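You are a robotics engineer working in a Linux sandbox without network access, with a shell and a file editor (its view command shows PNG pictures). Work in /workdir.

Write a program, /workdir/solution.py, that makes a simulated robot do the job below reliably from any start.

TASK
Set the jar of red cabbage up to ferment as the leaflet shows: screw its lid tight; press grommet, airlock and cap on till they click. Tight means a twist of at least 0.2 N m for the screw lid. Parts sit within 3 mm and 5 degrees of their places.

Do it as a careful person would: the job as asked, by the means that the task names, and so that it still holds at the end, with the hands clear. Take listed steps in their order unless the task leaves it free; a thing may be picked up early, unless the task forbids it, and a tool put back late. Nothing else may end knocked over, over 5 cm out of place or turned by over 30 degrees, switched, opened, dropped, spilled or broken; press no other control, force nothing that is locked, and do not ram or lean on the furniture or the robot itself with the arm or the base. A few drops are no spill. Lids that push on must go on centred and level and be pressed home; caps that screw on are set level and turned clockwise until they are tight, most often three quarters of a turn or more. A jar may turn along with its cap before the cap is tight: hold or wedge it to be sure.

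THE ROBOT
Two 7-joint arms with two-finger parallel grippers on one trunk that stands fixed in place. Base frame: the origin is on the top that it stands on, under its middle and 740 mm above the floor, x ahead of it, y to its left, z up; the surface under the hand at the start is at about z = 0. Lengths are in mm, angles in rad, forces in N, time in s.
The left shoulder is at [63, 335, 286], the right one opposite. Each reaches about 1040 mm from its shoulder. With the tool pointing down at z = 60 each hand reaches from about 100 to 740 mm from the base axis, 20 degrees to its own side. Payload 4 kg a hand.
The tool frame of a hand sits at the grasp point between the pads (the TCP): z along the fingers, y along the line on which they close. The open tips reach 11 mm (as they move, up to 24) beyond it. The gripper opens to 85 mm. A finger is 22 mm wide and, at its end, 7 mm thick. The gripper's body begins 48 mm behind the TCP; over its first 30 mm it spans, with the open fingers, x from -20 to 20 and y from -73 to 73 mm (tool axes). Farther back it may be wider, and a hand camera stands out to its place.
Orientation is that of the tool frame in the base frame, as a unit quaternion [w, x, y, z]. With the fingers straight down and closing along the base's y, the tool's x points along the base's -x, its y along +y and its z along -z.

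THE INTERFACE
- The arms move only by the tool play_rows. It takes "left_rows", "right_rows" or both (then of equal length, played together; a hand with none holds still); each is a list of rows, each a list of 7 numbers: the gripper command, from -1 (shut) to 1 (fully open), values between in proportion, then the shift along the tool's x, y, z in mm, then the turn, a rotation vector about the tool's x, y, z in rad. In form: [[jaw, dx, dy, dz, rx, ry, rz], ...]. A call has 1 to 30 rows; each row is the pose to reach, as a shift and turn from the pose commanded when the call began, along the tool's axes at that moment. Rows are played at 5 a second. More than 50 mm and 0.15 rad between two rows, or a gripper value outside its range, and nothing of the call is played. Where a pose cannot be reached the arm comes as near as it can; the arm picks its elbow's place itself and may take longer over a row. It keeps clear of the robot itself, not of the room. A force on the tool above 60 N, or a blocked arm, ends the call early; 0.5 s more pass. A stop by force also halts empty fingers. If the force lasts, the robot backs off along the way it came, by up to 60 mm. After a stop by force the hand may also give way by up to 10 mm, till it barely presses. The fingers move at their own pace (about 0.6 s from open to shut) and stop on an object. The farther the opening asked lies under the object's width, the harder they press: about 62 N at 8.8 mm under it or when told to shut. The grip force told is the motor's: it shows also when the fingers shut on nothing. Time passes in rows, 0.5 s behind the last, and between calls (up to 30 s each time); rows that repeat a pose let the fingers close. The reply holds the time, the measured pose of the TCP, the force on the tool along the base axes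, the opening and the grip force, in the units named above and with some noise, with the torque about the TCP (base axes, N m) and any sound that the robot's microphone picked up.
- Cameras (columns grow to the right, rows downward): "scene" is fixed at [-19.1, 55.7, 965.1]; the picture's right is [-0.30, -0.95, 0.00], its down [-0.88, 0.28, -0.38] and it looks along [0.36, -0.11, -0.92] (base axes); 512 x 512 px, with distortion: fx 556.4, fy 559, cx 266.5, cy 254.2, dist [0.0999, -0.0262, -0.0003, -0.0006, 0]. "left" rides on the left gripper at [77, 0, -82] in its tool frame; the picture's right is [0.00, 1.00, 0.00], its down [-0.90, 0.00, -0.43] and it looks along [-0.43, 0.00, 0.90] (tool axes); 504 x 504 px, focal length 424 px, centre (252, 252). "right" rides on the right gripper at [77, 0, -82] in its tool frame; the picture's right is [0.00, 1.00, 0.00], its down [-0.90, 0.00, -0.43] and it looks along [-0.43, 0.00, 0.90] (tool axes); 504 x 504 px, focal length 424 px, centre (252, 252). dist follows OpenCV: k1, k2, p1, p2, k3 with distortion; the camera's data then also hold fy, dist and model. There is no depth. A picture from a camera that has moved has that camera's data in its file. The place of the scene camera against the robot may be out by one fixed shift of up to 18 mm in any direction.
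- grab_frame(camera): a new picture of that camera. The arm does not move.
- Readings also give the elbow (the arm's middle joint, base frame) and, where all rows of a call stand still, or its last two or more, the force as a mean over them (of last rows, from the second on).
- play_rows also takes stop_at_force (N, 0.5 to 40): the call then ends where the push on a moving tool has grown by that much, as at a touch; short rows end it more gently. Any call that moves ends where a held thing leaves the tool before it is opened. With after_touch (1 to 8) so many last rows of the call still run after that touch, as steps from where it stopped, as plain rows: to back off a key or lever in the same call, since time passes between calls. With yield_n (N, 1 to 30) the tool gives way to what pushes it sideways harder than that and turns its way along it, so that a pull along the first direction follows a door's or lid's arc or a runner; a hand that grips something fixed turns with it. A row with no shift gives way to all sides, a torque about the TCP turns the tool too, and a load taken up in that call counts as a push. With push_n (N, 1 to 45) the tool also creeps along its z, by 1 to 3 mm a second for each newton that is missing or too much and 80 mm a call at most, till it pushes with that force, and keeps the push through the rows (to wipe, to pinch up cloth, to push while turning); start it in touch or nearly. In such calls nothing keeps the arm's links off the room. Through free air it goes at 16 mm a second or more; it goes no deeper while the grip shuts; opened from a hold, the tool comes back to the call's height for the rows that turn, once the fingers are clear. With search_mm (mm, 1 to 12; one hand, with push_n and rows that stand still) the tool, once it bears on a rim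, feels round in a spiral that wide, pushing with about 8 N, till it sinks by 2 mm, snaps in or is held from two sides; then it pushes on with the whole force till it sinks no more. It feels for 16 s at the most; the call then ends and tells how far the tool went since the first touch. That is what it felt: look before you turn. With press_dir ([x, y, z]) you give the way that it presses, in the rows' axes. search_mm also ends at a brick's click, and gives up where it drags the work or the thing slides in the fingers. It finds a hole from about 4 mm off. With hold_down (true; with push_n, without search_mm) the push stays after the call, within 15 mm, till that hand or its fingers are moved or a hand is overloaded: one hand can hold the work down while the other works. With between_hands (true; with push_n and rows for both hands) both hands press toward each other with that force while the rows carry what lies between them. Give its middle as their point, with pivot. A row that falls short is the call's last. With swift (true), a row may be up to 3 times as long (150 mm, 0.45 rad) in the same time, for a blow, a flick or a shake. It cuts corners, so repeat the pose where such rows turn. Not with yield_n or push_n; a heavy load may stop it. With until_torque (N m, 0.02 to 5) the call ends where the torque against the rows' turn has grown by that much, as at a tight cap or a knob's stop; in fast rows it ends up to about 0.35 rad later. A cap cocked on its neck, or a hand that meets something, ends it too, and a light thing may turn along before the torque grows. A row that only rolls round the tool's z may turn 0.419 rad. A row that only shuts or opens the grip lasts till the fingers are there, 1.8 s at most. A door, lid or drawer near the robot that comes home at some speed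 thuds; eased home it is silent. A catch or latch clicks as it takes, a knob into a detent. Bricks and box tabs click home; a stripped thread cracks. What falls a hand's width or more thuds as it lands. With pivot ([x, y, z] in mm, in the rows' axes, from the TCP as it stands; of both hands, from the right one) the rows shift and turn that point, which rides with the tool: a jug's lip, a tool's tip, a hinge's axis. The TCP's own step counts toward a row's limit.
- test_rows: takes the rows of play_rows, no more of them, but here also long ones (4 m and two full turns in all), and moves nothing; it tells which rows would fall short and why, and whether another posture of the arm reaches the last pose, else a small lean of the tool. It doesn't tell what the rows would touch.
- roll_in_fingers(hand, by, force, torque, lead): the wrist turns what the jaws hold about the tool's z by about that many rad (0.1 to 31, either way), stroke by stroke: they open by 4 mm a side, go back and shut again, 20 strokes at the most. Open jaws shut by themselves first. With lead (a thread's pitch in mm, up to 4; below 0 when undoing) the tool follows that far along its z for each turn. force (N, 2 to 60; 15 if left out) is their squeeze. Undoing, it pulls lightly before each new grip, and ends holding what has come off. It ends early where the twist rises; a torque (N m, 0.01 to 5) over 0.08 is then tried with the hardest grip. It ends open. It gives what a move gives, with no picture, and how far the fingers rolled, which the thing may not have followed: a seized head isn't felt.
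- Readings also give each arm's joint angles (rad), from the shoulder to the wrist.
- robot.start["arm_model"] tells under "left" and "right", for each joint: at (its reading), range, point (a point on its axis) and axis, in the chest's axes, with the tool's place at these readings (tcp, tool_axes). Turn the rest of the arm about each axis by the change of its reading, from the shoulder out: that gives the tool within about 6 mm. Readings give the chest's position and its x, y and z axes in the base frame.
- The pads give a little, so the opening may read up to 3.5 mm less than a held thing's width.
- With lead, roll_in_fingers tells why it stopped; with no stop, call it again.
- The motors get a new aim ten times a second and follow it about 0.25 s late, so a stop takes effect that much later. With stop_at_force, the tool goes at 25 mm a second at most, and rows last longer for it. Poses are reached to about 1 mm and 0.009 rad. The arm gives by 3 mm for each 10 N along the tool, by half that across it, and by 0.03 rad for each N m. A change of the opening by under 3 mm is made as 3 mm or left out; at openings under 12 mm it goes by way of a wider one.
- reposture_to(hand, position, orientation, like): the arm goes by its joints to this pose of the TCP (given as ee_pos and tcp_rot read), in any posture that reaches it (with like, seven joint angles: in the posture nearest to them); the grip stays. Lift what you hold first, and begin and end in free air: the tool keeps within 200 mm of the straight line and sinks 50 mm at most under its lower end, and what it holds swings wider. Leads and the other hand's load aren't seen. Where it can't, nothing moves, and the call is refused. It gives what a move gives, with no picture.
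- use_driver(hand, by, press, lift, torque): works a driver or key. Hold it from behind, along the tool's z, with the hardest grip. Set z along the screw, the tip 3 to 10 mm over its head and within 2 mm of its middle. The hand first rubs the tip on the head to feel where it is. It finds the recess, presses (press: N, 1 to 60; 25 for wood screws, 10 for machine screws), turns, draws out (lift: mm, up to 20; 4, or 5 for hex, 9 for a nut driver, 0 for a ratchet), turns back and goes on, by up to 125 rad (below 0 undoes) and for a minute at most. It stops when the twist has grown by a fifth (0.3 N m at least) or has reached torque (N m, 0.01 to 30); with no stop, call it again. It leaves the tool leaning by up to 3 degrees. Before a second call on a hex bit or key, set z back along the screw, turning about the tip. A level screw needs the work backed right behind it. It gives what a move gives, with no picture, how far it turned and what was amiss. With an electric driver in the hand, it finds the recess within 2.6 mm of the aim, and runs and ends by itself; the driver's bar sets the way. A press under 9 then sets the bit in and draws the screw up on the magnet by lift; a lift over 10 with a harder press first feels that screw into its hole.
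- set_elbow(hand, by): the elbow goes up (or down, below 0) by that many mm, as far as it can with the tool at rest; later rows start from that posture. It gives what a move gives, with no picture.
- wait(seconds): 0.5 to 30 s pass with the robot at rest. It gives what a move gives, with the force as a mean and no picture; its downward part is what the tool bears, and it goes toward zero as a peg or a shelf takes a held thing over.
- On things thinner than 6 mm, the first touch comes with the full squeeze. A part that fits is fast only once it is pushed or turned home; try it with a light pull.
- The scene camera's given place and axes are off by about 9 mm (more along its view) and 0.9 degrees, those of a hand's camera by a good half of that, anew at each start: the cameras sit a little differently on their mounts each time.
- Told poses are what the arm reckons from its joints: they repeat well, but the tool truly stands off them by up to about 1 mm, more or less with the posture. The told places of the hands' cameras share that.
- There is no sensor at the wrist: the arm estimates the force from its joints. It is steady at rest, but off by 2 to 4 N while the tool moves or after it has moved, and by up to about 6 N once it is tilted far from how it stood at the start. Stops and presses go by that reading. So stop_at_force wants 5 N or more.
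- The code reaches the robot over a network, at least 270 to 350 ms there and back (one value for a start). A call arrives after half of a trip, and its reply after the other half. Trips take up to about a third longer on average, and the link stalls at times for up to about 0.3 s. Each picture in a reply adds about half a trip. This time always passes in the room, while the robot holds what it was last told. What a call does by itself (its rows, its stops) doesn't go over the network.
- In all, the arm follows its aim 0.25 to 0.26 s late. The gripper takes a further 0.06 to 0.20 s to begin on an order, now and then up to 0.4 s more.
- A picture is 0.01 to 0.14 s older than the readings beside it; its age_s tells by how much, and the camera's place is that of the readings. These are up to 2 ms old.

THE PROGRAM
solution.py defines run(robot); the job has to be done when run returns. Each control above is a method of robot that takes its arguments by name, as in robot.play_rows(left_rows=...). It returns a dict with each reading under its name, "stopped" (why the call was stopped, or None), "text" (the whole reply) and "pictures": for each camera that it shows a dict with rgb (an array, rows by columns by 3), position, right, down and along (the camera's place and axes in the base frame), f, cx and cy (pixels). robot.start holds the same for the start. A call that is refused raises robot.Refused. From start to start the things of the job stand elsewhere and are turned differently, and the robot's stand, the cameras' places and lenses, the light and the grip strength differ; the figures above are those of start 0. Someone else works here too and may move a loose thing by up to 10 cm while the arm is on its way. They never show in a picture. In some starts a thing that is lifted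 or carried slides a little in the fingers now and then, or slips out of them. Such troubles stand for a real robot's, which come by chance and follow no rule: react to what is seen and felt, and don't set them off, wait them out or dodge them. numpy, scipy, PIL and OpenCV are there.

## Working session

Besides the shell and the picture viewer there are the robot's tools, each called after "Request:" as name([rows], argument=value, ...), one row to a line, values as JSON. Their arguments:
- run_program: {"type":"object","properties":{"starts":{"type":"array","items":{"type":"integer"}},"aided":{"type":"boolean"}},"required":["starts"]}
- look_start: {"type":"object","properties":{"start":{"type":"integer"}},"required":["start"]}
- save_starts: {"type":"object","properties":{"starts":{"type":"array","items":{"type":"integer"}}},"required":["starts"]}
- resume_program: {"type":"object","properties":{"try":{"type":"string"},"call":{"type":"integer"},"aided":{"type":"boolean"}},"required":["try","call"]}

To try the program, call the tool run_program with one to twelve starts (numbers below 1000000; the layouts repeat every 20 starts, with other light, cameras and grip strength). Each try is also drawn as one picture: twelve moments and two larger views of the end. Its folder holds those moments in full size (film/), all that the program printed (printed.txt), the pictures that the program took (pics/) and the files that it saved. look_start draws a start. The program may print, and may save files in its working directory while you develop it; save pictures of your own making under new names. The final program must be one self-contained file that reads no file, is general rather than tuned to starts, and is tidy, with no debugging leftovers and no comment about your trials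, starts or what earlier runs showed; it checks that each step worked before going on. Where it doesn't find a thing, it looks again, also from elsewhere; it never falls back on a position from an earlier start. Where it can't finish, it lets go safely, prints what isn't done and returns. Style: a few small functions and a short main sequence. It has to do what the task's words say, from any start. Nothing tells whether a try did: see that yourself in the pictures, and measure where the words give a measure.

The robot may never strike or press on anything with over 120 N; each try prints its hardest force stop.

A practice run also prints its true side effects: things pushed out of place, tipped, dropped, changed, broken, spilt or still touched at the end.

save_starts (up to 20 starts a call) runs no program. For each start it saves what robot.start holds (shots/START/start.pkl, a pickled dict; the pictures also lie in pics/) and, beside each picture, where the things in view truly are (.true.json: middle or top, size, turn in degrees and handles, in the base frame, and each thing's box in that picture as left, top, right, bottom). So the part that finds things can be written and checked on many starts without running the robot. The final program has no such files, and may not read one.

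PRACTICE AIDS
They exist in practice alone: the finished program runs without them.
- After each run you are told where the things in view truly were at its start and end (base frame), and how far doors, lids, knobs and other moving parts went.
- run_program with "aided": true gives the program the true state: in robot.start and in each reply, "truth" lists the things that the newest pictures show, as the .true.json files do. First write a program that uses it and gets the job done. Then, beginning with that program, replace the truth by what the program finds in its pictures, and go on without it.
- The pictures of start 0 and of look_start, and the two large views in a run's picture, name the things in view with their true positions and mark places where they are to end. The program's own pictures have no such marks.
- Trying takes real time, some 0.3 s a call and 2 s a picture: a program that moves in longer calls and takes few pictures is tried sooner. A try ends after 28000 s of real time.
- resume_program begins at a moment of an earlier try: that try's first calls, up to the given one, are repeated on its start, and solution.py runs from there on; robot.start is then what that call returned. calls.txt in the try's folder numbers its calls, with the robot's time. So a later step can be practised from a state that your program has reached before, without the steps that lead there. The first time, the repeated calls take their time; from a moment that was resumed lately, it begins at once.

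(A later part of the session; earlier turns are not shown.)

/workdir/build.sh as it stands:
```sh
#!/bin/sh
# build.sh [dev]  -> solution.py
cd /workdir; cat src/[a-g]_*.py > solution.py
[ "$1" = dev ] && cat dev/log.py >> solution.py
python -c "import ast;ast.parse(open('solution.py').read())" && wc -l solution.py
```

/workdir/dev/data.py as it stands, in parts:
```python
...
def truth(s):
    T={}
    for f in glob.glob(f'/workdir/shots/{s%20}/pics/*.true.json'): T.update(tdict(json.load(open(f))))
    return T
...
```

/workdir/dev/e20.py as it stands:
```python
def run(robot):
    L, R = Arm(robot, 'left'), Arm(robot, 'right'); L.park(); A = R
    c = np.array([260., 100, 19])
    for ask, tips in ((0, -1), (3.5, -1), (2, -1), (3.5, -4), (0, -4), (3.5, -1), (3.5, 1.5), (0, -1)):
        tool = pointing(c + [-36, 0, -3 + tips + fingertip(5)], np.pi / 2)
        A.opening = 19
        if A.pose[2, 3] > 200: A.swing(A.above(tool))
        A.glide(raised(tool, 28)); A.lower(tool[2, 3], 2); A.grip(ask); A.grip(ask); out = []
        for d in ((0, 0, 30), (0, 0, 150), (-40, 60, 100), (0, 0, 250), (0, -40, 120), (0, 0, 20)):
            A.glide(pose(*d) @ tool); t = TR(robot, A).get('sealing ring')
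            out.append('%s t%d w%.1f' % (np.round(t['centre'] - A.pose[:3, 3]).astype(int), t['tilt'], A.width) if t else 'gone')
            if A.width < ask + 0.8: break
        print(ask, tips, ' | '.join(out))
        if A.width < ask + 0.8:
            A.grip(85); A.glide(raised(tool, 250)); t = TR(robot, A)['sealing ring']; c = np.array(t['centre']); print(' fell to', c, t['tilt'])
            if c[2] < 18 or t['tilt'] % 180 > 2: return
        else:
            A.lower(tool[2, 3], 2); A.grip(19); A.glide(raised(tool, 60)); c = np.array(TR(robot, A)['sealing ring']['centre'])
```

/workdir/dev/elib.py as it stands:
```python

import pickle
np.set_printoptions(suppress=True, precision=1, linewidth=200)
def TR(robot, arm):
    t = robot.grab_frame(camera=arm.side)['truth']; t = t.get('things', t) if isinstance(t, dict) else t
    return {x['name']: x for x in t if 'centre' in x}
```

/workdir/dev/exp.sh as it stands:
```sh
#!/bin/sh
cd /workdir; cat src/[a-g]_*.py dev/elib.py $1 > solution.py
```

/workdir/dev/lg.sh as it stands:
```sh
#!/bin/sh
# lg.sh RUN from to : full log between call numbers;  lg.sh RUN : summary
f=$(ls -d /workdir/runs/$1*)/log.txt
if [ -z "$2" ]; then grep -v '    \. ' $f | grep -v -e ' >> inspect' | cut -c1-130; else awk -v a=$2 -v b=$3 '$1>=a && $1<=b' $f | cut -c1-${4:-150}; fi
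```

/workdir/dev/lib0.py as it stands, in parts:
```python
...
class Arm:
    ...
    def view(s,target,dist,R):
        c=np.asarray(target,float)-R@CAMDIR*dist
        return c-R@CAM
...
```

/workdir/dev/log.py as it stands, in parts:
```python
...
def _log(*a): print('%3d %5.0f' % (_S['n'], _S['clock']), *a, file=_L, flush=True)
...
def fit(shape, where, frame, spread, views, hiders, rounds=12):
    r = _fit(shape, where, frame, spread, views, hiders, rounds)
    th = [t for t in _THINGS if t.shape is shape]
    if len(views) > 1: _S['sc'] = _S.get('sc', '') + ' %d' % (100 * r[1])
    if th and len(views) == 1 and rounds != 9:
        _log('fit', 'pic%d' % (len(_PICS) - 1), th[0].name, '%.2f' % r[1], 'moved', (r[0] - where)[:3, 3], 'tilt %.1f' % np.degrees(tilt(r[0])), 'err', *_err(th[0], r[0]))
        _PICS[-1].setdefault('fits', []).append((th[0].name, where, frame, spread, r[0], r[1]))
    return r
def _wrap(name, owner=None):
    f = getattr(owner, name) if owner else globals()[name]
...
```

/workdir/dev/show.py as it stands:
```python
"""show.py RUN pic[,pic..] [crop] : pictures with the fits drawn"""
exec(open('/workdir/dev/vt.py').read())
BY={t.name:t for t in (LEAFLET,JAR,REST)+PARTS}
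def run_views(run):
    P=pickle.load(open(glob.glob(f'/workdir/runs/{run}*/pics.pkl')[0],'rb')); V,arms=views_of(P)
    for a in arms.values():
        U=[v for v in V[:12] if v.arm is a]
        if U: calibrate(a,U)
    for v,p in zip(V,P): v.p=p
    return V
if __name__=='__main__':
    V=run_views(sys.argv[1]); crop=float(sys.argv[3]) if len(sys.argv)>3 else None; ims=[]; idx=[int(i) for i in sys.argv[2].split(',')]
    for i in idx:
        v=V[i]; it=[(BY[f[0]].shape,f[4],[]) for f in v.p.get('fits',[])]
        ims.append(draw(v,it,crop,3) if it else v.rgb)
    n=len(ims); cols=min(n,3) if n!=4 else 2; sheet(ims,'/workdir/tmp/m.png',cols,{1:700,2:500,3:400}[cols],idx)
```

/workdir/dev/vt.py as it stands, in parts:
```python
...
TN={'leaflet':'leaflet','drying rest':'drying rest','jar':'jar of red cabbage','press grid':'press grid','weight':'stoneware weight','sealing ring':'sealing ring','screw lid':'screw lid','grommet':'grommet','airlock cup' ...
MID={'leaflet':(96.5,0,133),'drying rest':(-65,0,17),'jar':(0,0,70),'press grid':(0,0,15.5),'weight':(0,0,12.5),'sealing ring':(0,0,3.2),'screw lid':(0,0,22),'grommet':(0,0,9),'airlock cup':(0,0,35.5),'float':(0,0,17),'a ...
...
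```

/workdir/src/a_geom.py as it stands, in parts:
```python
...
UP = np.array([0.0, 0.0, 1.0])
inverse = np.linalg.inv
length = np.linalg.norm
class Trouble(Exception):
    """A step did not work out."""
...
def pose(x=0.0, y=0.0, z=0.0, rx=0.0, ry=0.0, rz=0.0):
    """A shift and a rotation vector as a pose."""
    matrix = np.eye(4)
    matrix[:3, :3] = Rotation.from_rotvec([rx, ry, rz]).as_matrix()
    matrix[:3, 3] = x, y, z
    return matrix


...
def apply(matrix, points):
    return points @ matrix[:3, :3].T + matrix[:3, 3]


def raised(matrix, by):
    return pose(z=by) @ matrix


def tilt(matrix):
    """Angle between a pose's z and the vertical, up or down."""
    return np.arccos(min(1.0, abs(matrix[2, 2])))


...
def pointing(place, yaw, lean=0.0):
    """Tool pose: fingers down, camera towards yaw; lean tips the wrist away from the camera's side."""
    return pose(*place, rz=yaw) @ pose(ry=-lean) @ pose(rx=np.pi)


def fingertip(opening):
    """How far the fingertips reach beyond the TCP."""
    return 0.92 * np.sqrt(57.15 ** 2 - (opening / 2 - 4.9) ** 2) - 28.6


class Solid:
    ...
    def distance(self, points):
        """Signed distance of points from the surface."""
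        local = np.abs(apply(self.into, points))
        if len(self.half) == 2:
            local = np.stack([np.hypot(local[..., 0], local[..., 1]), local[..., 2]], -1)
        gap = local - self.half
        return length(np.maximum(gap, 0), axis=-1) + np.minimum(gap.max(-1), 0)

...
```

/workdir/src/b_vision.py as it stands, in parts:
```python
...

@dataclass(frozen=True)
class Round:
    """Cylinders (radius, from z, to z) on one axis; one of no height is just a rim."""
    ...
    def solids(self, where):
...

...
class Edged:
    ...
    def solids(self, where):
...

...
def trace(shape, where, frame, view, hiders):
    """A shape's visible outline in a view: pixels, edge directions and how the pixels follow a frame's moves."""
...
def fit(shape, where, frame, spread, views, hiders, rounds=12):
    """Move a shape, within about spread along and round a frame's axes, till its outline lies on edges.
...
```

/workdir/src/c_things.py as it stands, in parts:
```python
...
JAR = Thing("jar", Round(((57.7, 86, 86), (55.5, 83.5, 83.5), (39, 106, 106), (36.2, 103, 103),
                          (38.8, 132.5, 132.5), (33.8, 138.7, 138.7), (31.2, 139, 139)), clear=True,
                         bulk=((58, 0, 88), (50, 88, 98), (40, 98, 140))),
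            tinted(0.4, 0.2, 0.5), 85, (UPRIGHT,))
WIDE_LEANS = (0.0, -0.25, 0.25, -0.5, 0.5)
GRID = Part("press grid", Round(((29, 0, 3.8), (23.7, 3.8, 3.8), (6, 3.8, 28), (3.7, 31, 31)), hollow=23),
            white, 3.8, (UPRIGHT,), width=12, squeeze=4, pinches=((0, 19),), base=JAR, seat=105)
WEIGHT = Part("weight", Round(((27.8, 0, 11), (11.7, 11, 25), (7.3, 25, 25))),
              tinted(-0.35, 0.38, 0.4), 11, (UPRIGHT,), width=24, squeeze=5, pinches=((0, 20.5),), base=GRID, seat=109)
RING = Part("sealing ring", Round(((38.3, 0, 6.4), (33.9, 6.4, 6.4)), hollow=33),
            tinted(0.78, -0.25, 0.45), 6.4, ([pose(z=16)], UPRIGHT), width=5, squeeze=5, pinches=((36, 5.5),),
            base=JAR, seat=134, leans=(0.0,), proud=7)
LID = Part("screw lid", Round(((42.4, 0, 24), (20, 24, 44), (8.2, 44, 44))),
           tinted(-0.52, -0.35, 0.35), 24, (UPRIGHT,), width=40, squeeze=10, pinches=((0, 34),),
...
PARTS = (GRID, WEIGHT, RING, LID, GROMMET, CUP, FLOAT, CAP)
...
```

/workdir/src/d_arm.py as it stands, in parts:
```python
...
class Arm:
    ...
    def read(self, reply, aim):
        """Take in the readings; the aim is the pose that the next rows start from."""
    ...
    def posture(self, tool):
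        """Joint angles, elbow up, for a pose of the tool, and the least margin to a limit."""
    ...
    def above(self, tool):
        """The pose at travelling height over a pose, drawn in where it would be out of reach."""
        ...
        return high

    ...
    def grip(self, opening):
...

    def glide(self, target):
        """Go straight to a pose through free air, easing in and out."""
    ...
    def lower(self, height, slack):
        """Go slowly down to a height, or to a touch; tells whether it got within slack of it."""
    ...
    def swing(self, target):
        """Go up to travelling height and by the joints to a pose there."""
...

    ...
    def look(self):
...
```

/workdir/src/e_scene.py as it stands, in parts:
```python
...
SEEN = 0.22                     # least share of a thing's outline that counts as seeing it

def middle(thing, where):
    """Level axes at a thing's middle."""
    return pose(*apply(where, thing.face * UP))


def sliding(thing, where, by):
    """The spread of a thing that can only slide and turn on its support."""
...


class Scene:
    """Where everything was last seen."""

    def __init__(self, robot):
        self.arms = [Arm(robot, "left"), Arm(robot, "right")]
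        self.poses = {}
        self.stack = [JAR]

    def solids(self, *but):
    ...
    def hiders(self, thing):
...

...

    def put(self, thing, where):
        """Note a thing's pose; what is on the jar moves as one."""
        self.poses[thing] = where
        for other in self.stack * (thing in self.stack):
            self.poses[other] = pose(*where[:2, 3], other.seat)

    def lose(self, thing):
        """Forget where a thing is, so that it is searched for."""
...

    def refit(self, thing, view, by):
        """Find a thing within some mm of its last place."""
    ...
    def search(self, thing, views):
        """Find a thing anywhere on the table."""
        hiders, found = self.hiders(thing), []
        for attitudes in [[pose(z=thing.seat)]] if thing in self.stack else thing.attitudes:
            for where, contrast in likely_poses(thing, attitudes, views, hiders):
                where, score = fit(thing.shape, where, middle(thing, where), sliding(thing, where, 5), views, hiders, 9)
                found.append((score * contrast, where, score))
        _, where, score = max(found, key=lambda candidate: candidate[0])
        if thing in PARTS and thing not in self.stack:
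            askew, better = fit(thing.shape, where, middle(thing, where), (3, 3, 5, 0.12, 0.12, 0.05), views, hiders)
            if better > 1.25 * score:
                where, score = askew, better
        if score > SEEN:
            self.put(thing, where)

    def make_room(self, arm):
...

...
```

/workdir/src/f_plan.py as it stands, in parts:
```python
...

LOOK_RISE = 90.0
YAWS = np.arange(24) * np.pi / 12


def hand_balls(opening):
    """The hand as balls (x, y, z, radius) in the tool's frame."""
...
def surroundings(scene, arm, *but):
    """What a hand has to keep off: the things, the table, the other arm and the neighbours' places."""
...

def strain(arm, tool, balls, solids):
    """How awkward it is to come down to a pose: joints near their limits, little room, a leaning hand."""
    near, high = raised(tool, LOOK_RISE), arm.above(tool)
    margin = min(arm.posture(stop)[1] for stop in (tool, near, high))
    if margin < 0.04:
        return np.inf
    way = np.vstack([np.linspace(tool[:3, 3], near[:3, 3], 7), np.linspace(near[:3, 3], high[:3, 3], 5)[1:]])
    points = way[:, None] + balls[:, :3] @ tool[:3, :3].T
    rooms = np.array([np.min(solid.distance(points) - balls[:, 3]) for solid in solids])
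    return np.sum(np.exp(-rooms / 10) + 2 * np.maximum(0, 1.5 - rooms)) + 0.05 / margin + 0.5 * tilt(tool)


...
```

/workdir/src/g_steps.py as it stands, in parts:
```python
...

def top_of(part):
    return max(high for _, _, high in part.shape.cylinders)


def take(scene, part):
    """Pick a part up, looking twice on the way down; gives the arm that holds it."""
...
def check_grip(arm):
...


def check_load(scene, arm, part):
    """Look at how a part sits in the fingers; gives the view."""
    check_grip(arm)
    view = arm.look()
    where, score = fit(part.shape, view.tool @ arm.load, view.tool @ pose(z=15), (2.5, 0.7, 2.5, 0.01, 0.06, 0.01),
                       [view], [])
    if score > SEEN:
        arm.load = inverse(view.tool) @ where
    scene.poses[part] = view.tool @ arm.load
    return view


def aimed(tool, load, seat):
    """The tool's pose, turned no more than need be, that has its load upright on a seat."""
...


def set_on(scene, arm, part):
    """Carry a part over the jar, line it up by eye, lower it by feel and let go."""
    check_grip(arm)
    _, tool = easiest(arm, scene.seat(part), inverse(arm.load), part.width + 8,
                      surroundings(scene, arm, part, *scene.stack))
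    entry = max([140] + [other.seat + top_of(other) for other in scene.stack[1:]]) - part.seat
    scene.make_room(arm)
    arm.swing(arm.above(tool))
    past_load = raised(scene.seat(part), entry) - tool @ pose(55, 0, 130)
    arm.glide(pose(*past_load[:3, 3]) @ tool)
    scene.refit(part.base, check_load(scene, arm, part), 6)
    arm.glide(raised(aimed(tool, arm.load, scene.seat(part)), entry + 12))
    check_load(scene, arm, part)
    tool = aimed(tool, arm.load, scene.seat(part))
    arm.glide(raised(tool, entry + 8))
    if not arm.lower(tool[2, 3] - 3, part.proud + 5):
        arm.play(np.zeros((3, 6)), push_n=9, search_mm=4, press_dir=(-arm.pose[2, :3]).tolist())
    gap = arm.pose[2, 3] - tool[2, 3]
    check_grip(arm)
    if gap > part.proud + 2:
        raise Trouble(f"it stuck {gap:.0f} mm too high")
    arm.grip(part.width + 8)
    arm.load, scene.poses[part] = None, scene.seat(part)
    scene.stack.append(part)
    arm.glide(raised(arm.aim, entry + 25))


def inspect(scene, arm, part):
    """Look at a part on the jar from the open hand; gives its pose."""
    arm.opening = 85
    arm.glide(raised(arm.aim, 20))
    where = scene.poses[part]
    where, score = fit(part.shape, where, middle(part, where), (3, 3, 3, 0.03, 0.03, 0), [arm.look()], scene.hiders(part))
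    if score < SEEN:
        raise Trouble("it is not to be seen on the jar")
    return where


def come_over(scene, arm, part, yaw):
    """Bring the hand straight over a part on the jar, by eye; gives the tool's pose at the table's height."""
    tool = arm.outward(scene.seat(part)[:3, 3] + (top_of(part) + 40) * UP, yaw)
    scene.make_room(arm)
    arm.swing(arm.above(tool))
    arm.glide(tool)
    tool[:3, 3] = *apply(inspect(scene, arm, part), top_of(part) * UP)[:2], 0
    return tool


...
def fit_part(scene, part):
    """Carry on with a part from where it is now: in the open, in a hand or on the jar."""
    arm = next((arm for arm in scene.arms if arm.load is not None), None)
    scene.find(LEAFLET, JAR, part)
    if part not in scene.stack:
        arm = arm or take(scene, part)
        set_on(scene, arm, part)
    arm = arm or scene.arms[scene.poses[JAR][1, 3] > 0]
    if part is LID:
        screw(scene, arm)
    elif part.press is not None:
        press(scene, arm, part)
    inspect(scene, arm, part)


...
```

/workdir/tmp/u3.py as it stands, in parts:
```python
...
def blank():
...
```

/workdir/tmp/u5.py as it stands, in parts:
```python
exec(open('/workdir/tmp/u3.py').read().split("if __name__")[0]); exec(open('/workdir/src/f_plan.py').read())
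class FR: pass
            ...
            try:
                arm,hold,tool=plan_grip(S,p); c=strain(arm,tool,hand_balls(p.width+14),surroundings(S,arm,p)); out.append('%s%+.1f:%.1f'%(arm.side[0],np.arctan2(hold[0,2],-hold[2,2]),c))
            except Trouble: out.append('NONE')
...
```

Request:
resume_program(try="runs/020_start1", call=108, aided=true)

```text
start 1: the program ran to its end; ended at 537 s after 114 calls; force stops 0; side effects: none; picture: runs/021_start1/film.png
truly, at the start (base frame, mm): jar of red cabbage middle [280.0, -29.0, 70.0], turned -88.0 degrees; press grid middle [355.0, -247.0, 16.0], turned -90.0 degrees; stoneware weight middle [181.0, -161.0, 13.0], turned -171.0 degrees; sealing ring middle [260.0, 100.0, 19.0], turned -90.0 degrees; float middle [182.0, 239.0, 17.0], turned 13.0 degrees; screw lid middle [226.0, -281.0, 22.0], turned 58.0 degrees; grommet middle [370.0, 73.0, 36.0], turned -90.0 degrees; airlock cup middle [247.0, 191.0, 18.0], turned 142.0 degrees; airlock cap middle [134.0, -26.0, 8.0], turned -89.0 degrees; leaflet middle [529.0, 80.0, 133.0], turned -90.0 degrees; drying rest middle [305.0, 100.0, 17.0], turned -90.0 degrees; leaflet middle [721.0, 130.0, 133.0], turned 90.0 degrees
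truly, at the end (base frame, mm): jar of red cabbage middle [280.0, -29.0, 70.0], turned -88.0 degrees; press grid middle [281.0, -28.0, 121.0], turned 83.0 degrees; stoneware weight middle [281.0, -29.0, 122.0], turned -171.0 degrees; sealing ring middle [248.0, 111.0, 18.0], turned -96.0 degrees; float middle [182.0, 239.0, 17.0], turned 13.0 degrees; screw lid middle [226.0, -281.0, 22.0], turned 58.0 degrees; grommet middle [374.0, 73.0, 36.0], turned -90.0 degrees; airlock cup middle [247.0, 191.0, 18.0], turned 142.0 degrees; airlock cap middle [134.0, -26.0, 8.0], turned -89.0 degrees; drying rest middle [309.0, 100.0, 17.0], turned -90.0 degrees; leaflet middle [529.0, 80.0, 133.0], turned -90.0 degrees
0 -1 [ 36   1 -20] t0 w5.7 | [ 35   1 -20] t0 w5.7 | [ 35   1 -19] t0 w5.7 | [ 35   1 -20] t0 w5.7 | [ 35   1 -20] t0 w5.7 | [ 35   1 -19] t0 w5.7
3.5 -1 [  27    3 -116] t0 w4.2
 fell to [258. 103.  19.] 0
2 -1 [ 31   2 -50] t0 w1.9
 fell to [253. 105.  19.] 0
3.5 -4 [ 35   1 -16] t0 w5.7 | [ 35   0 -16] t0 w5.7 | [ 35   1 -17] t0 w5.7 | [ 35   0 -13] t0 w5.7 | [ 35   2 -13] t0 w5.7 | [ 36   2 -13] t0 w5.7
0 -4 [ 36   1 -16] t0 w5.7 | [ 35   0 -16] t0 w5.7 | [ 35   1 -16] t0 w5.7 | [ 36   1 -16] t0 w5.7 | [36  1 -8] t0 w5.3 | [35  1 -8] t0 w5.3
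3.5 -1 [ 35   1 -21] t0 w5.7 | [ 35   1 -20] t0 w5.7 | [ 35   0 -20] t0 w5.7 | [ 35   1 -20] t0 w5.7 | [ 35   1 -17] t1 w5.7 | [ 35   0 -17] t1 w5.7
3.5 1.5 [ 29   3 -54] t10 w3.0
 fell to [248. 111.  18.] 10
```

```bash
cd /workdir && sed -i 's/c = np.array(\[260., 100, 19\])/c = np.array([186., 112, 19]); R.glide(raised(R.aim, 10))/' dev/e20.py && dev/exp.sh dev/e20.py
```

```text
(no output)
```

Request:
resume_program(try="runs/006_start0", call=43, aided=true)

```text
start 0: the program ran to its end; ended at 332 s after 164 calls; force stops 0; side effects: none; picture: runs/022_start0/film.png
truly, at the start (base frame, mm): jar of red cabbage middle [268.0, -102.0, 70.0], turned -90.0 degrees; press grid middle [478.0, -232.0, 16.0], turned 173.0 degrees; stoneware weight middle [384.0, -371.0, 13.0], turned 63.0 degrees; sealing ring middle [186.0, 112.0, 19.0], turned -90.0 degrees; float middle [430.0, -145.0, 17.0], turned -90.0 degrees; screw lid middle [301.0, -233.0, 22.0], turned -8.0 degrees; grommet middle [296.0, 86.0, 36.0], turned -90.0 degrees; airlock cup middle [321.0, 183.0, 18.0], turned 48.0 degrees; airlock cap middle [156.0, -37.0, 8.0], turned 179.0 degrees; leaflet middle [454.0, 94.0, 133.0], turned -90.0 degrees; new burr middle [220.0, -460.0, 41.0], turned -90.0 degrees; coffee mill middle [255.0, -590.0, 103.0], turned -90.0 degrees; leaflet middle [721.0, 80.0, 133.0], turned 90.0 degrees; drying rest middle [231.0, 113.0, 17.0], turned -90.0 degrees
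truly, at the end (base frame, mm): jar of red cabbage middle [268.0, -102.0, 70.0], turned -90.0 degrees; press grid middle [269.0, -102.0, 121.0], turned 173.0 degrees; sealing ring middle [188.0, 112.0, 19.0], turned -86.0 degrees; float middle [430.0, -145.0, 17.0], turned -90.0 degrees; screw lid middle [301.0, -233.0, 22.0], turned -8.0 degrees; airlock cup middle [321.0, 183.0, 18.0], turned 48.0 degrees; airlock cap middle [156.0, -37.0, 8.0], turned 179.0 degrees; drying rest middle [231.0, 113.0, 17.0], turned -90.0 degrees; leaflet middle [454.0, 94.0, 133.0], turned -90.0 degrees
0 -1 [ 36   0 -19] t0 w5.7 | [ 36   0 -19] t0 w5.7 | [ 36   0 -19] t1 w5.7 | [ 36   0 -20] t1 w5.7 | [ 36   0 -19] t1 w5.7 | [ 36   0 -19] t1 w5.7
3.5 -1 [ 36   0 -20] t0 w6.0 | [ 37   0 -20] t0 w6.0 | [ 36   0 -20] t0 w6.0 | [ 36   0 -20] t0 w6.0 | [ 36   1 -20] t0 w6.0 | [ 36   0 -20] t0 w6.0
2 -1 [ 36   0 -20] t0 w6.0 | [ 36   0 -20] t0 w6.0 | [ 36   0 -19] t0 w6.0 | [ 36   0 -19] t0 w6.0 | [ 36   0 -19] t0 w6.0 | [ 36   0 -20] t0 w6.0
3.5 -4 [ 36   0 -17] t0 w5.7 | [ 36   0 -17] t0 w5.7 | [ 37   0 -17] t0 w5.7 | [ 36   0 -16] t0 w5.7 | [ 36   0 -16] t0 w5.7 | [ 37   0 -17] t0 w5.7
0 -4 [ 36   0 -17] t0 w5.7 | [ 36   0 -17] t0 w5.7 | [ 36   0 -16] t0 w5.7 | [ 36   0 -17] t0 w5.7 | [ 36   0 -17] t0 w5.7 | [ 36   0 -16] t0 w5.7
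3.5 -1 [ 36   1 -20] t0 w6.0 | [ 37   0 -20] t0 w6.0 | [ 36   0 -20] t0 w6.0 | [ 36   1 -19] t0 w6.0 | [ 36   0 -19] t0 w6.0 | [ 36   0 -19] t0 w6.0
3.5 1.5 [ 36   0 -21] t0 w6.0 | [ 36   0 -22] t0 w6.0 | [ 36   0 -21] t0 w6.0 | [ 36   0 -22] t0 w6.0 | [ 36   0 -22] t0 w6.0 | [ 37   0 -22] t0 w6.0
0 -1 [ 36   1 -20] t0 w5.7 | [ 36   0 -20] t0 w5.7 | [ 36   0 -19] t0 w5.7 | [ 36   0 -20] t0 w5.7 | [ 36   1 -20] t0 w5.7 | [ 36   0 -20] t0 w5.7
```

```bash
cd /workdir
python - <<'EOF'
b=open('src/b_vision.py').read()
b=b.replace('''@dataclass(frozen=True)
class Edged:''','''class Hoop(Round):
    """A thin ring, whose outline runs on both sides of its wall."""

    def outline(self, eye):
        (radius, low, high), = self.cylinders
        angles = np.linspace(0, 2 * np.pi, 90, endpoint=False)
        out = np.column_stack([np.cos(angles), np.sin(angles), 0 * angles])
        core, tangents = (radius + self.hollow) / 2 * out + (low + high) / 2 * UP, np.cross(UP, out)
        across = np.cross(tangents, eye - core)
        across /= length(across, axis=1, keepdims=True)
        halves = [np.sum(across * out, 1) * (radius - self.hollow) / 2, across[:, 2] * (high - low) / 2]
        across *= length(halves, 1.5, axis=0)[:, None]
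        return np.vstack([core + across, core - across]), np.vstack([tangents, tangents])


@dataclass(frozen=True)
class Edged:''')
open('src/b_vision.py','w').write(b)
d=open('src/c_things.py').read()
d=d.replace("Round(((38.3, 0, 6.4), (33.9, 6.4, 6.4)), hollow=33)","Hoop(((38.4, 0, 6.4),), clear=True, hollow=33.8)")
open('src/c_things.py','w').write(d)
EOF
cat > dev/dims.py <<'EOF'
"""refine shape dims on logged pictures with true heights"""
exec(open('/workdir/dev/show.py').read().split("if __name__")[0])
from scipy.optimize import minimize
def cases(runs,name,maxd=330):
    out=[]
    for r in runs:
        V=run_views(r)
        for i,v in enumerate(V):
            t=v.truth.get(TN[name])
            fs=[f for f in v.p.get('fits',[]) if f[0]==name]
            if t is None or not fs or fs[-1][5]<0.3: continue
            if name!='airlock cup' and t['tilt']%180>0: continue
            W=fs[-1][4].copy()
            if name!='airlock cup': W[:3,:3]=np.eye(3)
            W[:3,3]+=t['centre']-apply(W,np.array(MID[name],float))
            if abs(W[2,3])<1.1 and name!='airlock cup': W[2,3]=0
            hid=[s for n,w in v.p['poses'].items() if n!=name and not(name in v.p['stack'] and n in v.p['stack']) for s in BY[n].shape.solids(w)]
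            out.append((r,i,v,W,hid))
    return out
def resid(shape,W,v,hid,r=2.0):
    px,d,sl=trace(shape,W,pose(*W[:3,3]),v,hid)
    ang=np.arctan2(d[:,1],d[:,0])/2; n=np.column_stack([np.cos(ang),np.sin(ang)]); t=np.arange(-r-1,r+1.01,0.25)
    S=np.einsum('kni,ni->kn',cv2.remap(v.edges,np.float32(px+t[:,None,None]*n),None,cv2.INTER_CUBIC),d)
    return S[len(t)//2].sum()/(len(px)+12)
def tune(name,make,x0,runs,rounds=2,steps=None):
    C=cases(runs,name); x=np.array(x0,float); print(name,len(C),'cases')
    for k in range(rounds):
        Ws=[fit(make(x),W,pose(*W[:3,3]),(1.5,1.5,0,0,0,0),[v],hid)[0] for _,_,v,W,hid in C]
        f=lambda x:-np.mean([resid(make(x),W,c[2],c[4]) for c,W in zip(C,Ws)])
        for i in range(len(x)):
            g=np.arange(-1.5,1.51,0.15) if k==0 else np.arange(-0.4,0.41,0.1); s=[f(x+d*np.eye(len(x))[i]) for d in g]; x[i]+=g[np.argmin(s)]
        print(' ',x.round(2),'score %.3f'%-f(x))
    E=[]
    for _,_,v,W,hid in C:
        W2,sc=fit(make(x),W,pose(*W[:3,3]),(2,2,3,.03,.03,0),[v],hid); E.append(np.r_[(W2-W)[:3,3],np.degrees(abs(tilt(W2)-tilt(W))),sc])
    E=np.array(E); print('  free fit: mean',E.mean(0),'std',E.std(0)); return x
SH={'press grid':(lambda x:Round(((x[0],0,x[1]),(x[2],x[1],x[1]),(x[3],x[1],x[4]),(x[5],31,31)),hollow=23),[29,3.8,23.7,6,28,3.7]),
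 'weight':(lambda x:Round(((x[0],x[4],x[1]),(x[2],x[1],25),(x[3],25,25))),[27.8,11,11.7,7.3,0]),
 'sealing ring':(lambda x:Hoop(((x[0],3.2-x[2],3.2+x[2]),),clear=True,hollow=x[1]),[38.4,33.8,3.2]),
 'screw lid':(lambda x:Round(((x[0],0,x[1]),(x[2],x[1],44),(x[3],44,44))),[42.4,24,20,8.2]),
 'grommet':(lambda x:Round(((x[0],x[1],18),(x[2],18,18))),[12.9,7.5,5]),
 'float':(lambda x:Round(((x[0],0,x[1]),)),[10.9,34]),
 'airlock cap':(lambda x:Round(((x[0],x[1],x[2]),)),[21.5,0,15])}
if __name__=='__main__':
    for n in sys.argv[2].split(','):
        n=[k for k in SH if n in k][0]; tune(n,*SH[n],sys.argv[1].split(','))
EOF
python dev/dims.py 019,020 grid,weight,ring,lid
```

```text
press grid 11 cases
  [28.85  3.5  23.85  6.   28.45  3.55] score 0.750
  [28.85  3.6  23.95  5.9  28.55  3.55] score 0.758
  free fit: mean [ 0.37  0.79 -0.06  0.49  0.69] std [0.52 0.27 0.33 0.65 0.14]
weight 8 cases
  [27.8  11.15 11.85  6.4   1.05] score 0.698
  [27.9  11.15 11.85  6.4   1.45] score 0.726
  free fit: mean [ 0.26  0.69 -0.09  0.37  0.68] std [0.22 0.39 0.49 0.21 0.04]
sealing ring 7 cases
  [38.7 33.8  3.5] score 0.717
  [38.8 33.8  3.5] score 0.769
  free fit: mean [ 0.59 -0.25  0.27  0.37  0.73] std [0.23 0.46 0.29 0.14 0.07]
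screw lid 3 cases
  [42.1  24.15 19.85  8.35] score 0.785
  [42.1  24.15 19.95  8.35] score 0.804
  free fit: mean [ 0.58  0.12 -0.01  0.64  0.79] std [0.24 0.54 0.5  0.32 0.06]
```

```bash
cd /workdir && python - <<'EOF'
d=open('src/c_things.py').read()
d=d.replace("Hoop(((38.4, 0, 6.4),), clear=True, hollow=33.8)","Hoop(((38.7, 0, 6.8),), clear=True, hollow=33.8)")
d=d.replace("((29, 0, 3.8), (23.7, 3.8, 3.8), (6, 3.8, 28), (3.7, 31, 31))","((28.9, 0, 3.6), (23.9, 3.6, 3.6), (5.9, 3.6, 28.5), (3.6, 31, 31))")
d=d.replace("((27.8, 0, 11), (11.7, 11, 25), (7.3, 25, 25))","((27.9, 1.2, 11.1), (11.9, 11.1, 25), (6.4, 25, 25))")
d=d.replace("((42.4, 0, 24), (20, 24, 44), (8.2, 44, 44))","((42.1, 0, 24.1), (20, 24.1, 44), (8.3, 44, 44))")
d=d.replace("pinches=((36, 5.5),),\n            base=JAR, seat=134, leans=(0.0,), proud=7)","\n            pinches=((36, 1), (36, 6.5), (36, 8)), base=JAR, seat=134, leans=(0.0,), proud=22)")
open('src/c_things.py','w').write(d)

f=open('src/f_plan.py').read()
i=f.index('def strain(')
f=f[:i]+'''def rooms(tool, stops, balls, solids):
    """How near the hand comes to each solid on a way through some places, its attitude kept."""
    way = np.vstack([np.linspace(start, end, 7) for start, end in zip(stops, stops[1:])])
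    points = way[:, None] + balls[:, :3] @ tool[:3, :3].T
    return np.array([np.min(solid.distance(points) - balls[:, 3]) for solid in solids])


def strain(arm, tool, balls, solids):
    """How awkward it is to come down to a pose: joints near their limits, little room, a leaning hand."""
    stops = tool, raised(tool, LOOK_RISE), arm.above(tool)
    margin = min(arm.posture(stop)[1] for stop in stops)
    if margin < 0.04:
        return np.inf
    room = rooms(tool, [stop[:3, 3] for stop in stops], balls, solids)
    return np.sum(np.exp(-room / 10) + 2 * np.maximum(0, 0.5 - room)) + 0.05 / margin + 0.5 * tilt(tool)


def approaches(arm, where, hold, opening, solids):
    """The tool's poses round a part's axis that are at hold in the part's frame, each with its strain."""
    balls, tools = hand_balls(opening), [where @ pose(rz=yaw) @ hold for yaw in YAWS]
    return [(cost, tool) for tool in tools if (cost := strain(arm, tool, balls, solids)) < WORST_STRAIN]


def turn_between(one, other):
    return np.arccos(np.clip((np.sum(one[:3, :3] * other[:3, :3]) - 1) / 2, -1, 1))


def nearest(tool, choices):
    """The easiest of some approaches for a tool that comes from a pose, and its cost."""
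    return min(((cost + 0.4 * turn_between(tool, other), other) for cost, other in choices),
               key=lambda pair: pair[0], default=(np.inf, None))


def holds_on(part):
    """The tool's poses in the part's frame at which it can be gripped, each with a handicap."""
    for rank, (y, z) in enumerate(part.pinches):
        for lean in part.leans:
            yield 1.5 * rank, (pointing((0, y, z + 6 * abs(np.sin(lean))), 0, lean)
                               @ pose(z=6 - fingertip(part.width)))


def plan_grip(scene, part):
    """The arm, the hold and the tool's pose that suit best both where the part lies and where it is to go."""
    options = []
    for arm in scene.arms:
        around, by_jar = surroundings(scene, arm, part), surroundings(scene, arm, part, *scene.stack)
        for handicap, hold in holds_on(part):
            takings = approaches(arm, scene.poses[part], hold, part.width + 14, around)
            settings = takings and approaches(arm, scene.seat(part), hold, part.width + 8, by_jar)
            options += [(handicap + cost + nearest(tool, settings)[0], arm, hold, tool) for cost, tool in takings]
    cost, *choice = min(options, key=lambda option: option[0], default=[np.inf])
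    if cost == np.inf:
        raise Trouble(f"no room to take the {part.name}")
    return choice


def carry(scene, arm, part, target):
    """Bring a part to a pose of the tool: straight across where the way is free, else by way of travelling height."""
    corner = raised(arm.aim, max(0.0, target[2, 3] - arm.aim[2, 3]))
    balls = np.vstack([hand_balls(part.width), np.r_[apply(arm.load, part.face * UP), 45]])
    way = [raised(target, 15) * share + corner * (1 - share) for share in np.linspace(0, 1, 6)]
    if (turn_between(corner, target) < 0.3 and min(arm.posture(stop)[1] for stop in way) > 0.03 and
            rooms(corner, [corner[:3, 3], target[:3, 3]], balls, surroundings(scene, arm, part)).min() > 10):
        arm.glide(corner)
    else:
        arm.swing(arm.above(target))
    arm.glide(target)

'''
f=f.replace("LOOK_RISE = 90.0\n","LOOK_RISE = 90.0\nWORST_STRAIN = 10.0\n")
open('src/f_plan.py','w').write(f)

e=open('src/e_scene.py').read()
e=e.replace('''        if thing in PARTS and thing not in self.stack:
            askew, better = fit(thing.shape, where, middle(thing, where), (3, 3, 5, 0.12, 0.12, 0.05), views, hiders)
            if better > 1.25 * score:
                where, score = askew, better
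''','''        spread = (3, 3, 5, 0.12, 0.12, 0.05) if thing in PARTS and thing not in self.stack else np.zeros(6)
        where, score = simplest(thing, where, middle(thing, where), (sliding(thing, where, 2), spread), views, hiders)
''')
e=e.replace('''class Scene:''','''def simplest(thing, where, frame, spreads, views, hiders):
    """Fit a thing within a small spread, and within a wide one only if that is clearly better."""
    small, wide = (fit(thing.shape, where, frame, spread, views, hiders, 15) for spread in spreads)
    return wide if wide[1] > small[1] + 0.06 else small


class Scene:''')
open('src/e_scene.py','w').write(e)

g=open('src/g_steps.py').read()
g=g.replace('''    where, score = fit(part.shape, view.tool @ arm.load, view.tool @ pose(z=15), (2.5, 0.7, 2.5, 0.01, 0.06, 0.01),
                       [view], [])
''','''    where, score = simplest(part, view.tool @ arm.load, view.tool @ pose(z=15),
                            ((0.7, 0.5, 0.7, 0, 0.002, 0), (5, 0.7, 5, 0.01, 0.08, 0.01)), [view], [])
''')
i=g.index('def set_on('); j=g.index('def come_over(')
g=g[:i]+'''def set_on(scene, arm, part):
    """Carry a part over the jar, line it up by eye, lower it by feel and let go."""
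    check_grip(arm)
    _, tool = nearest(arm.aim, approaches(arm, scene.seat(part), inverse(arm.load), part.width + 8,
                                          surroundings(scene, arm, part, *scene.stack)))
    if tool is None:
        raise Trouble("no way to the jar in this grip")
    entry = scene.top() - part.seat
    scene.make_room(arm)
    past_load = raised(scene.seat(part), entry) - tool @ pose(55, 0, 115)
    carry(scene, arm, part, pose(*past_load[:3, 3]) @ tool)
    scene.refit(part.base, check_load(scene, arm, part), 6)
    arm.glide(raised(aimed(tool, arm.load, scene.seat(part)), entry + 16))
    check_load(scene, arm, part)
    tool = aimed(tool, arm.load, scene.seat(part))
    arm.glide(raised(tool, entry + 14))
    down = arm.lower(tool[2, 3] - 3, part.proud + 5)
    check_grip(arm)
    if not down:
        raise Trouble(f"it stuck {arm.pose[2, 3] - tool[2, 3]:.0f} mm too high")
    arm.grip(part.width + 8)
    arm.load, scene.poses[part] = None, scene.seat(part)
    scene.stack.append(part)
    arm.glide(raised(arm.aim, entry + 25))


def inspect(scene, arm, part, proud):
    """Check from the open hand that a part sits on the jar, at most so much too high; gives its pose."""
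    arm.opening = 85
    arm.glide(raised(arm.aim, 20))
    seat = raised(scene.poses[part], proud / 2)
    where, score = simplest(part, seat, middle(part, seat), ((2, 2, 1 + proud / 2, 0, 0, 0), (5, 5, 6, 0.1, 0.1, 0)),
                            [arm.look()], scene.hiders(part))
    off = (where - scene.poses[part])[:3, 3]
    if score < SEEN or length(off[:2]) > 4 or off[2] > proud + 2.5 or tilt(where) > 0.07:
        scene.stack.remove(part)
        scene.poses[part] = where
        if score < SEEN:
            scene.lose(part)
        raise Trouble("it does not sit right")
    return where


'''+g[j:]
g=g.replace("apply(inspect(scene, arm, part), top_of","apply(inspect(scene, arm, part, part.proud), top_of").replace("    inspect(scene, arm, part)\n","    inspect(scene, arm, part, 0)\n")
g=g.replace("scene.arms[scene.poses[JAR][1, 3] > 0]","scene.arms[int(scene.poses[JAR][1, 3] > 0)]")
g=g.replace('''def top_of(part):
    return max(high for _, _, high in part.shape.cylinders)


''','')
open('src/g_steps.py','w').write(g)
e=open('src/e_scene.py').read()
e=e.replace('''def middle(thing''','''def top_of(thing):
    return max(high for _, _, high in thing.shape.cylinders)


def middle(thing''').replace('''    def put(self''','''    def top(self):
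        return max(thing.seat + top_of(thing) for thing in self.stack)

    def put(self''')
open('src/e_scene.py','w').write(e)
s=open('dev/log.py').read()
s=s.replace('''    if th and len(views) == 1 and rounds != 9:
        _log(''','''    if th and len(views) == 1 and rounds == 12: _note(th, where, frame, spread, r)
    return r
_simplest = simplest
def simplest(thing, where, frame, spreads, views, hiders):
    r = _simplest(thing, where, frame, spreads, views, hiders)
    if len(views) == 1: _note([thing], where, frame, spreads, r)
    return r
def _note(th, where, frame, spread, r):
    if 1:
        _log(''').replace("r[0], r[1]))\n    return r\n","r[0], r[1]))\n")
open('dev/log.py','w').write(s)
EOF
./build.sh dev; python - <<'EOF'
import re
s=open('/workdir/tmp/u5.py').read()
s=s.replace("out.append('%s%+.1f:%.1f'%(arm.side[0],np.arctan2(hold[0,2],-hold[2,2]),c))","t=turn_between(tool,nearest(tool,approaches(arm,S.seat(p),hold,p.width+8,surroundings(S,arm,p,*S.stack)))[1]); out.append('%s%+.1f:%.1f%s'%(arm.side[0],np.arctan2(hold[0,2],-hold[2,2]),c,'T' if t>.1 else '')+('z%.0f'%tool[2,3] if p is RING else ''))")
open('/workdir/tmp/u5.py','w').write(s)
EOF
python tmp/u5.py | head -8
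```

```text
998 solution.pyTraceback (most recent call last):
  File "/workdir/tmp/u5.py", line 13, in <module>
    _e=easiest
       ^^^^^^^
NameError: name 'easiest' is not defined
```

Request:
run_program(starts=[2], aided=true)

```text
start 2: the program ran to its end; ended at 210 s after 72 calls; force stops 0; side effects: none; picture: runs/023_start2/film.png
truly, at the start (base frame, mm): jar of red cabbage middle [325.0, 14.0, 70.0], turned -111.0 degrees; press grid middle [445.0, -201.0, 16.0], turned 171.0 degrees; stoneware weight middle [285.0, -226.0, 13.0], turned 79.0 degrees; sealing ring middle [260.0, 150.0, 19.0], turned -90.0 degrees; float middle [166.0, 223.0, 17.0], turned -128.0 degrees; screw lid middle [104.0, -133.0, 22.0], turned -109.0 degrees; grommet middle [370.0, 123.0, 36.0], turned -90.0 degrees; airlock cup middle [249.0, 238.0, 18.0], turned -10.0 degrees; airlock cap middle [200.0, -19.0, 8.0], turned -127.0 degrees; leaflet middle [521.0, 122.0, 133.0], turned -92.0 degrees; drying rest middle [305.0, 150.0, 17.0], turned -90.0 degrees; leaflet middle [721.0, 180.0, 133.0], turned 90.0 degrees; new burr middle [220.0, -360.0, 41.0], turned -90.0 degrees
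truly, at the end (base frame, mm): jar of red cabbage middle [325.0, 14.0, 70.0], turned -111.0 degrees; press grid middle [326.0, 14.0, 121.0], turned 171.0 degrees; stoneware weight middle [327.0, 15.0, 122.0], turned 78.0 degrees; sealing ring middle [260.0, 150.0, 19.0], turned -90.0 degrees; float middle [166.0, 223.0, 17.0], turned -128.0 degrees; screw lid middle [104.0, -133.0, 22.0], turned -109.0 degrees; grommet middle [370.0, 123.0, 36.0], turned -90.0 degrees; airlock cup middle [249.0, 238.0, 18.0], turned -10.0 degrees; airlock cap middle [200.0, -19.0, 8.0], turned -127.0 degrees; knurled nut middle [255.0, -490.0, 205.0], turned -90.0 degrees; copper hopper middle [255.0, -490.0, 144.0], turned -90.0 degrees; leaflet middle [521.0, 122.0, 133.0], turned -92.0 degrees; drying rest middle [305.0, 150.0, 17.0], turned -90.0 degrees; coffee mill middle [255.0, -490.0, 103.0], turned -90.0 degrees; scrap tray middle [240.0, -655.0, 14.0], turned -90.0 degrees; leaflet middle [529.0, -640.0, 133.0], turned -90.0 degrees
weight: it does not sit right
weight: no room to take the weight
weight: no room to take the weight
weight: no room to take the weight
Not done from this on: weight
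```

```bash
cd /workdir && sed -i '/^_e=easiest/d' tmp/u5.py; dev/lg.sh 023 | tail -22; python dev/show.py 023 20,21 1.6
```

```text
 33   127 fit pic12 press grid 0.64 moved [-0.6 -0.   0. ] tilt 0.0 err [ 1.1 -0.1 -0.5] true [445.0, -201.0, 16.0] tilt 0
 35   129 fit pic13 press grid 0.63 moved [0.2 0.3 0. ] tilt 0.0 err [ 1.4  0.2 -0.5] true [445.0, -201.0, 16.0] tilt 0
 39   138 >> set_on  left press grid
 42   144 fit pic14 press grid 0.54 moved [-0.6 -0.8  0.3] tilt 0.5 err [ 1.1 -0.4  0.2] true [363.0, 54.0, 233.0] tilt 0
 42   144 fit pic14 jar 0.43 moved [ 0.4 -0.8  0. ] tilt 0.0 err [0.7 0.6 0. ] true [325.0, 14.0, 70.0] tilt 0
 44   146 fit pic15 press grid 0.55 moved [-0.1 -0.1  0.2] tilt 0.0 err [0.5 0.1 0.5] true [326.0, 14.0, 170.0] tilt 0
 50   158 fit pic16 press grid 0.62 moved [ 0.6 -0.3  0.7] tilt 0.0 err [0.2 0.2 0.2] true [326.0, 14.0, 121.0] tilt 0
 50   158 >> take  weight
 54   176 fit pic17 weight 0.68 moved [-0.1  0.2  0. ] tilt 0.0 err [ 1.3  0.3 -0.5] true [285.0, -226.0, 13.0] tilt 0
 56   178 fit pic18 weight 0.62 moved [-0.2  0.1  0. ] tilt 0.0 err [ 1.1  0.3 -0.5] true [285.0, -226.0, 13.0] tilt 0
 60   187 >> set_on  left weight
 63   192 fit pic19 weight 0.55 moved [-0.3 -0.7 -0.6] tilt 0.5 err [ 0.8  0.4 -0.8] true [298.0, -34.0, 229.0] tilt 0
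 63   192 fit pic19 press grid 0.57 moved [ 0.7 -0.1  0. ] tilt 0.0 err [ 0.4  0.5 -0.5] true [326.0, 14.0, 121.0] tilt 0
 65   195 fit pic20 weight 0.49 moved [0.1 0.1 0. ] tilt 0.0 err [ 0.5  0.1 -0.3] true [326.0, 15.0, 168.0] tilt 0
 71   206 fit pic21 weight 0.62 moved [2.4 3.1 4.9] tilt 1.9 err [1.7 2.2 4.4] true [327.0, 15.0, 122.0] tilt 0
 71   206 !! inspect it does not sit right
 72   210 >> take  weight
 72   210 !! take no room to take the weight
 72   210 >> take  weight
 72   210 !! take no room to take the weight
 72   210 >> take  weight
 72   210 !! take no room to take the weight
```

View /workdir/tmp/m.png

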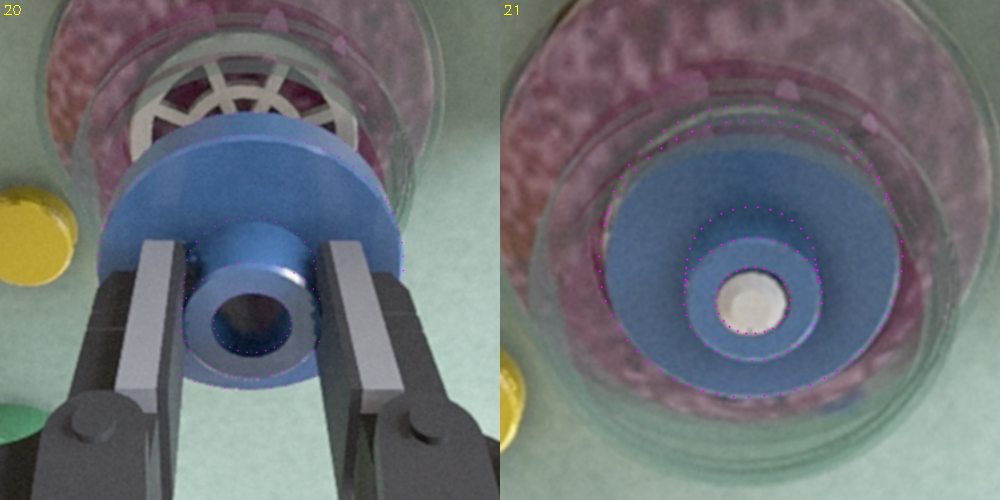

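```bash
cd /workdir && python - <<'EOF'
e=open('src/e_scene.py').read()
e=e.replace('''def simplest(thing, where, frame, spreads, views, hiders):
    """Fit a thing within a small spread, and within a wide one only if that is clearly better."""''','''def simplest(thing, where, frame, spreads, views, hiders, margin=0.08):
    """Fit a thing within a small spread, and within a wide one only if that is better by a margin."""''').replace("small[1] + 0.06","small[1] + margin")
open('src/e_scene.py','w').write(e)
g=open('src/g_steps.py').read()
g=g.replace('''((2, 2, 1 + proud / 2, 0, 0, 0), (5, 5, 6, 0.1, 0.1, 0)),
                            [arm.look()], scene.hiders(part))''','''((1.5, 1.5, 0.5 + proud / 2, 0, 0, 0), (5, 5, 6, 0.1, 0.1, 0)),
                            [arm.look()], scene.hiders(part), 0.2)''')
open('src/g_steps.py','w').write(g)
s=open('dev/log.py').read()
s=s.replace('''def simplest(thing, where, frame, spreads, views, hiders):
    r = _simplest(thing, where, frame, spreads, views, hiders)
    if len(views) == 1: _note([thing], where, frame, spreads, r)''','''def simplest(thing, where, frame, spreads, views, hiders, *m):
    _S['two'] = ''
    r = _simplest(thing, where, frame, spreads, views, hiders, *m)
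    if len(views) == 1: _note([thing], where, frame, spreads, r)''').replace("    if len(views) > 1: _S['sc']","    if rounds == 15: _S['two'] = _S.get('two', '') + '/%d' % (100 * r[1])\n    if len(views) > 1: _S['sc']").replace("'%.2f' % r[1], 'moved'","'%.2f' % r[1] + _S.pop('two', ''), 'moved'").replace("if len(views) == 1: _note([thing], where, frame, spreads, r)","if len(views) == 1: _note([thing], where, frame, spreads, r)\n    _S.pop('two', '')")
open('dev/log.py','w').write(s)
EOF
./build.sh dev; python tmp/u5.py | head -8
```

```text
1001 solution.py
0 r+0.0:0.4 r-0.2:0.4 r+0.0:2.2z35 l+0.0:0.3 r+0.0:0.8 l-0.2:2.2 l+0.2:1.2 6s
1 l+0.0:0.4 l+0.0:0.3 r+0.0:2.2z35 l+0.0:0.2 r+0.0:0.9 r+0.0:0.2 l+0.0:1.3 5s
2 l+0.0:0.4 l+0.0:0.4 r+0.0:2.2z35 l+0.0:0.2 r+0.0:1.0 r+0.0:0.2 l+0.0:0.9 6s
3 l+0.0:0.4 l+0.0:0.4 r+0.0:2.2z35 l+0.0:0.2 r+0.0:1.0 r+0.0:0.2 r-0.2:0.9 6s
4 l+0.0:0.4 l+0.0:0.4 r+0.0:2.2z35 l+0.0:0.2 r+0.0:0.9 r+0.0:0.5 r+0.0:0.7 6s
5 l+0.0:0.4 l+0.0:0.4 r+0.0:2.3z35 l+0.0:0.2 r+0.0:0.9 r+0.2:0.5 r+0.0:0.7 6s
6 l+0.0:0.6 r+0.0:0.6 r+0.0:2.4z35 l+0.0:0.2 r+0.0:0.9 r+0.0:0.3 r+0.0:0.7 6s
7 l+0.0:0.4 l+0.0:0.4 r+0.0:2.3z35 l+0.0:0.2 r+0.0:1.0 r+0.0:0.3 r+0.0:0.7 6s
```

Request:
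run_program(starts=[2], aided=true)

```text
start 2: the program ran to its end; ended at 345 s after 140 calls; force stops 0; side effects: pickle lid is still touched; picture: runs/024_start2/film.png
truly, at the start (base frame, mm): jar of red cabbage middle [325.0, 14.0, 70.0], turned -111.0 degrees; press grid middle [445.0, -201.0, 16.0], turned 171.0 degrees; stoneware weight middle [285.0, -226.0, 13.0], turned 79.0 degrees; sealing ring middle [260.0, 150.0, 19.0], turned -90.0 degrees; float middle [166.0, 223.0, 17.0], turned -128.0 degrees; screw lid middle [104.0, -133.0, 22.0], turned -109.0 degrees; grommet middle [370.0, 123.0, 36.0], turned -90.0 degrees; airlock cup middle [249.0, 238.0, 18.0], turned -10.0 degrees; airlock cap middle [200.0, -19.0, 8.0], turned -127.0 degrees; leaflet middle [521.0, 122.0, 133.0], turned -92.0 degrees; drying rest middle [305.0, 150.0, 17.0], turned -90.0 degrees; leaflet middle [721.0, 180.0, 133.0], turned 90.0 degrees; new burr middle [220.0, -360.0, 41.0], turned -90.0 degrees
truly, at the end (base frame, mm): jar of red cabbage middle [325.0, 14.0, 70.0], turned -111.0 degrees; press grid middle [326.0, 15.0, 121.0], turned 170.0 degrees; stoneware weight middle [327.0, 16.0, 122.0], turned 76.0 degrees; sealing ring middle [234.0, -652.0, 7.0], turned 149.0 degrees; float middle [166.0, 223.0, 17.0], turned -128.0 degrees; screw lid middle [325.0, 26.0, 220.0], turned -107.0 degrees; grommet middle [370.0, 123.0, 36.0], turned -90.0 degrees; airlock cup middle [249.0, 238.0, 18.0], turned -10.0 degrees; airlock cap middle [200.0, -19.0, 8.0], turned -127.0 degrees; knurled nut middle [255.0, -490.0, 205.0], turned -90.0 degrees; copper hopper middle [255.0, -490.0, 144.0], turned -90.0 degrees; leaflet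 middle [521.0, 122.0, 133.0], turned -92.0 degrees; drying rest middle [305.0, 150.0, 17.0], turned -90.0 degrees; coffee mill middle [255.0, -490.0, 103.0], turned -90.0 degrees; scrap tray middle [240.0, -654.0, 14.0], turned -90.0 degrees; leaflet middle [529.0, -640.0, 133.0], turned -90.0 degrees
screw lid: it stuck 14 mm too high
screw lid: it stuck 20 mm too high
screw lid: it stuck 19 mm too high
screw lid: it stuck 18 mm too high
Not done from this on: screw lid
```

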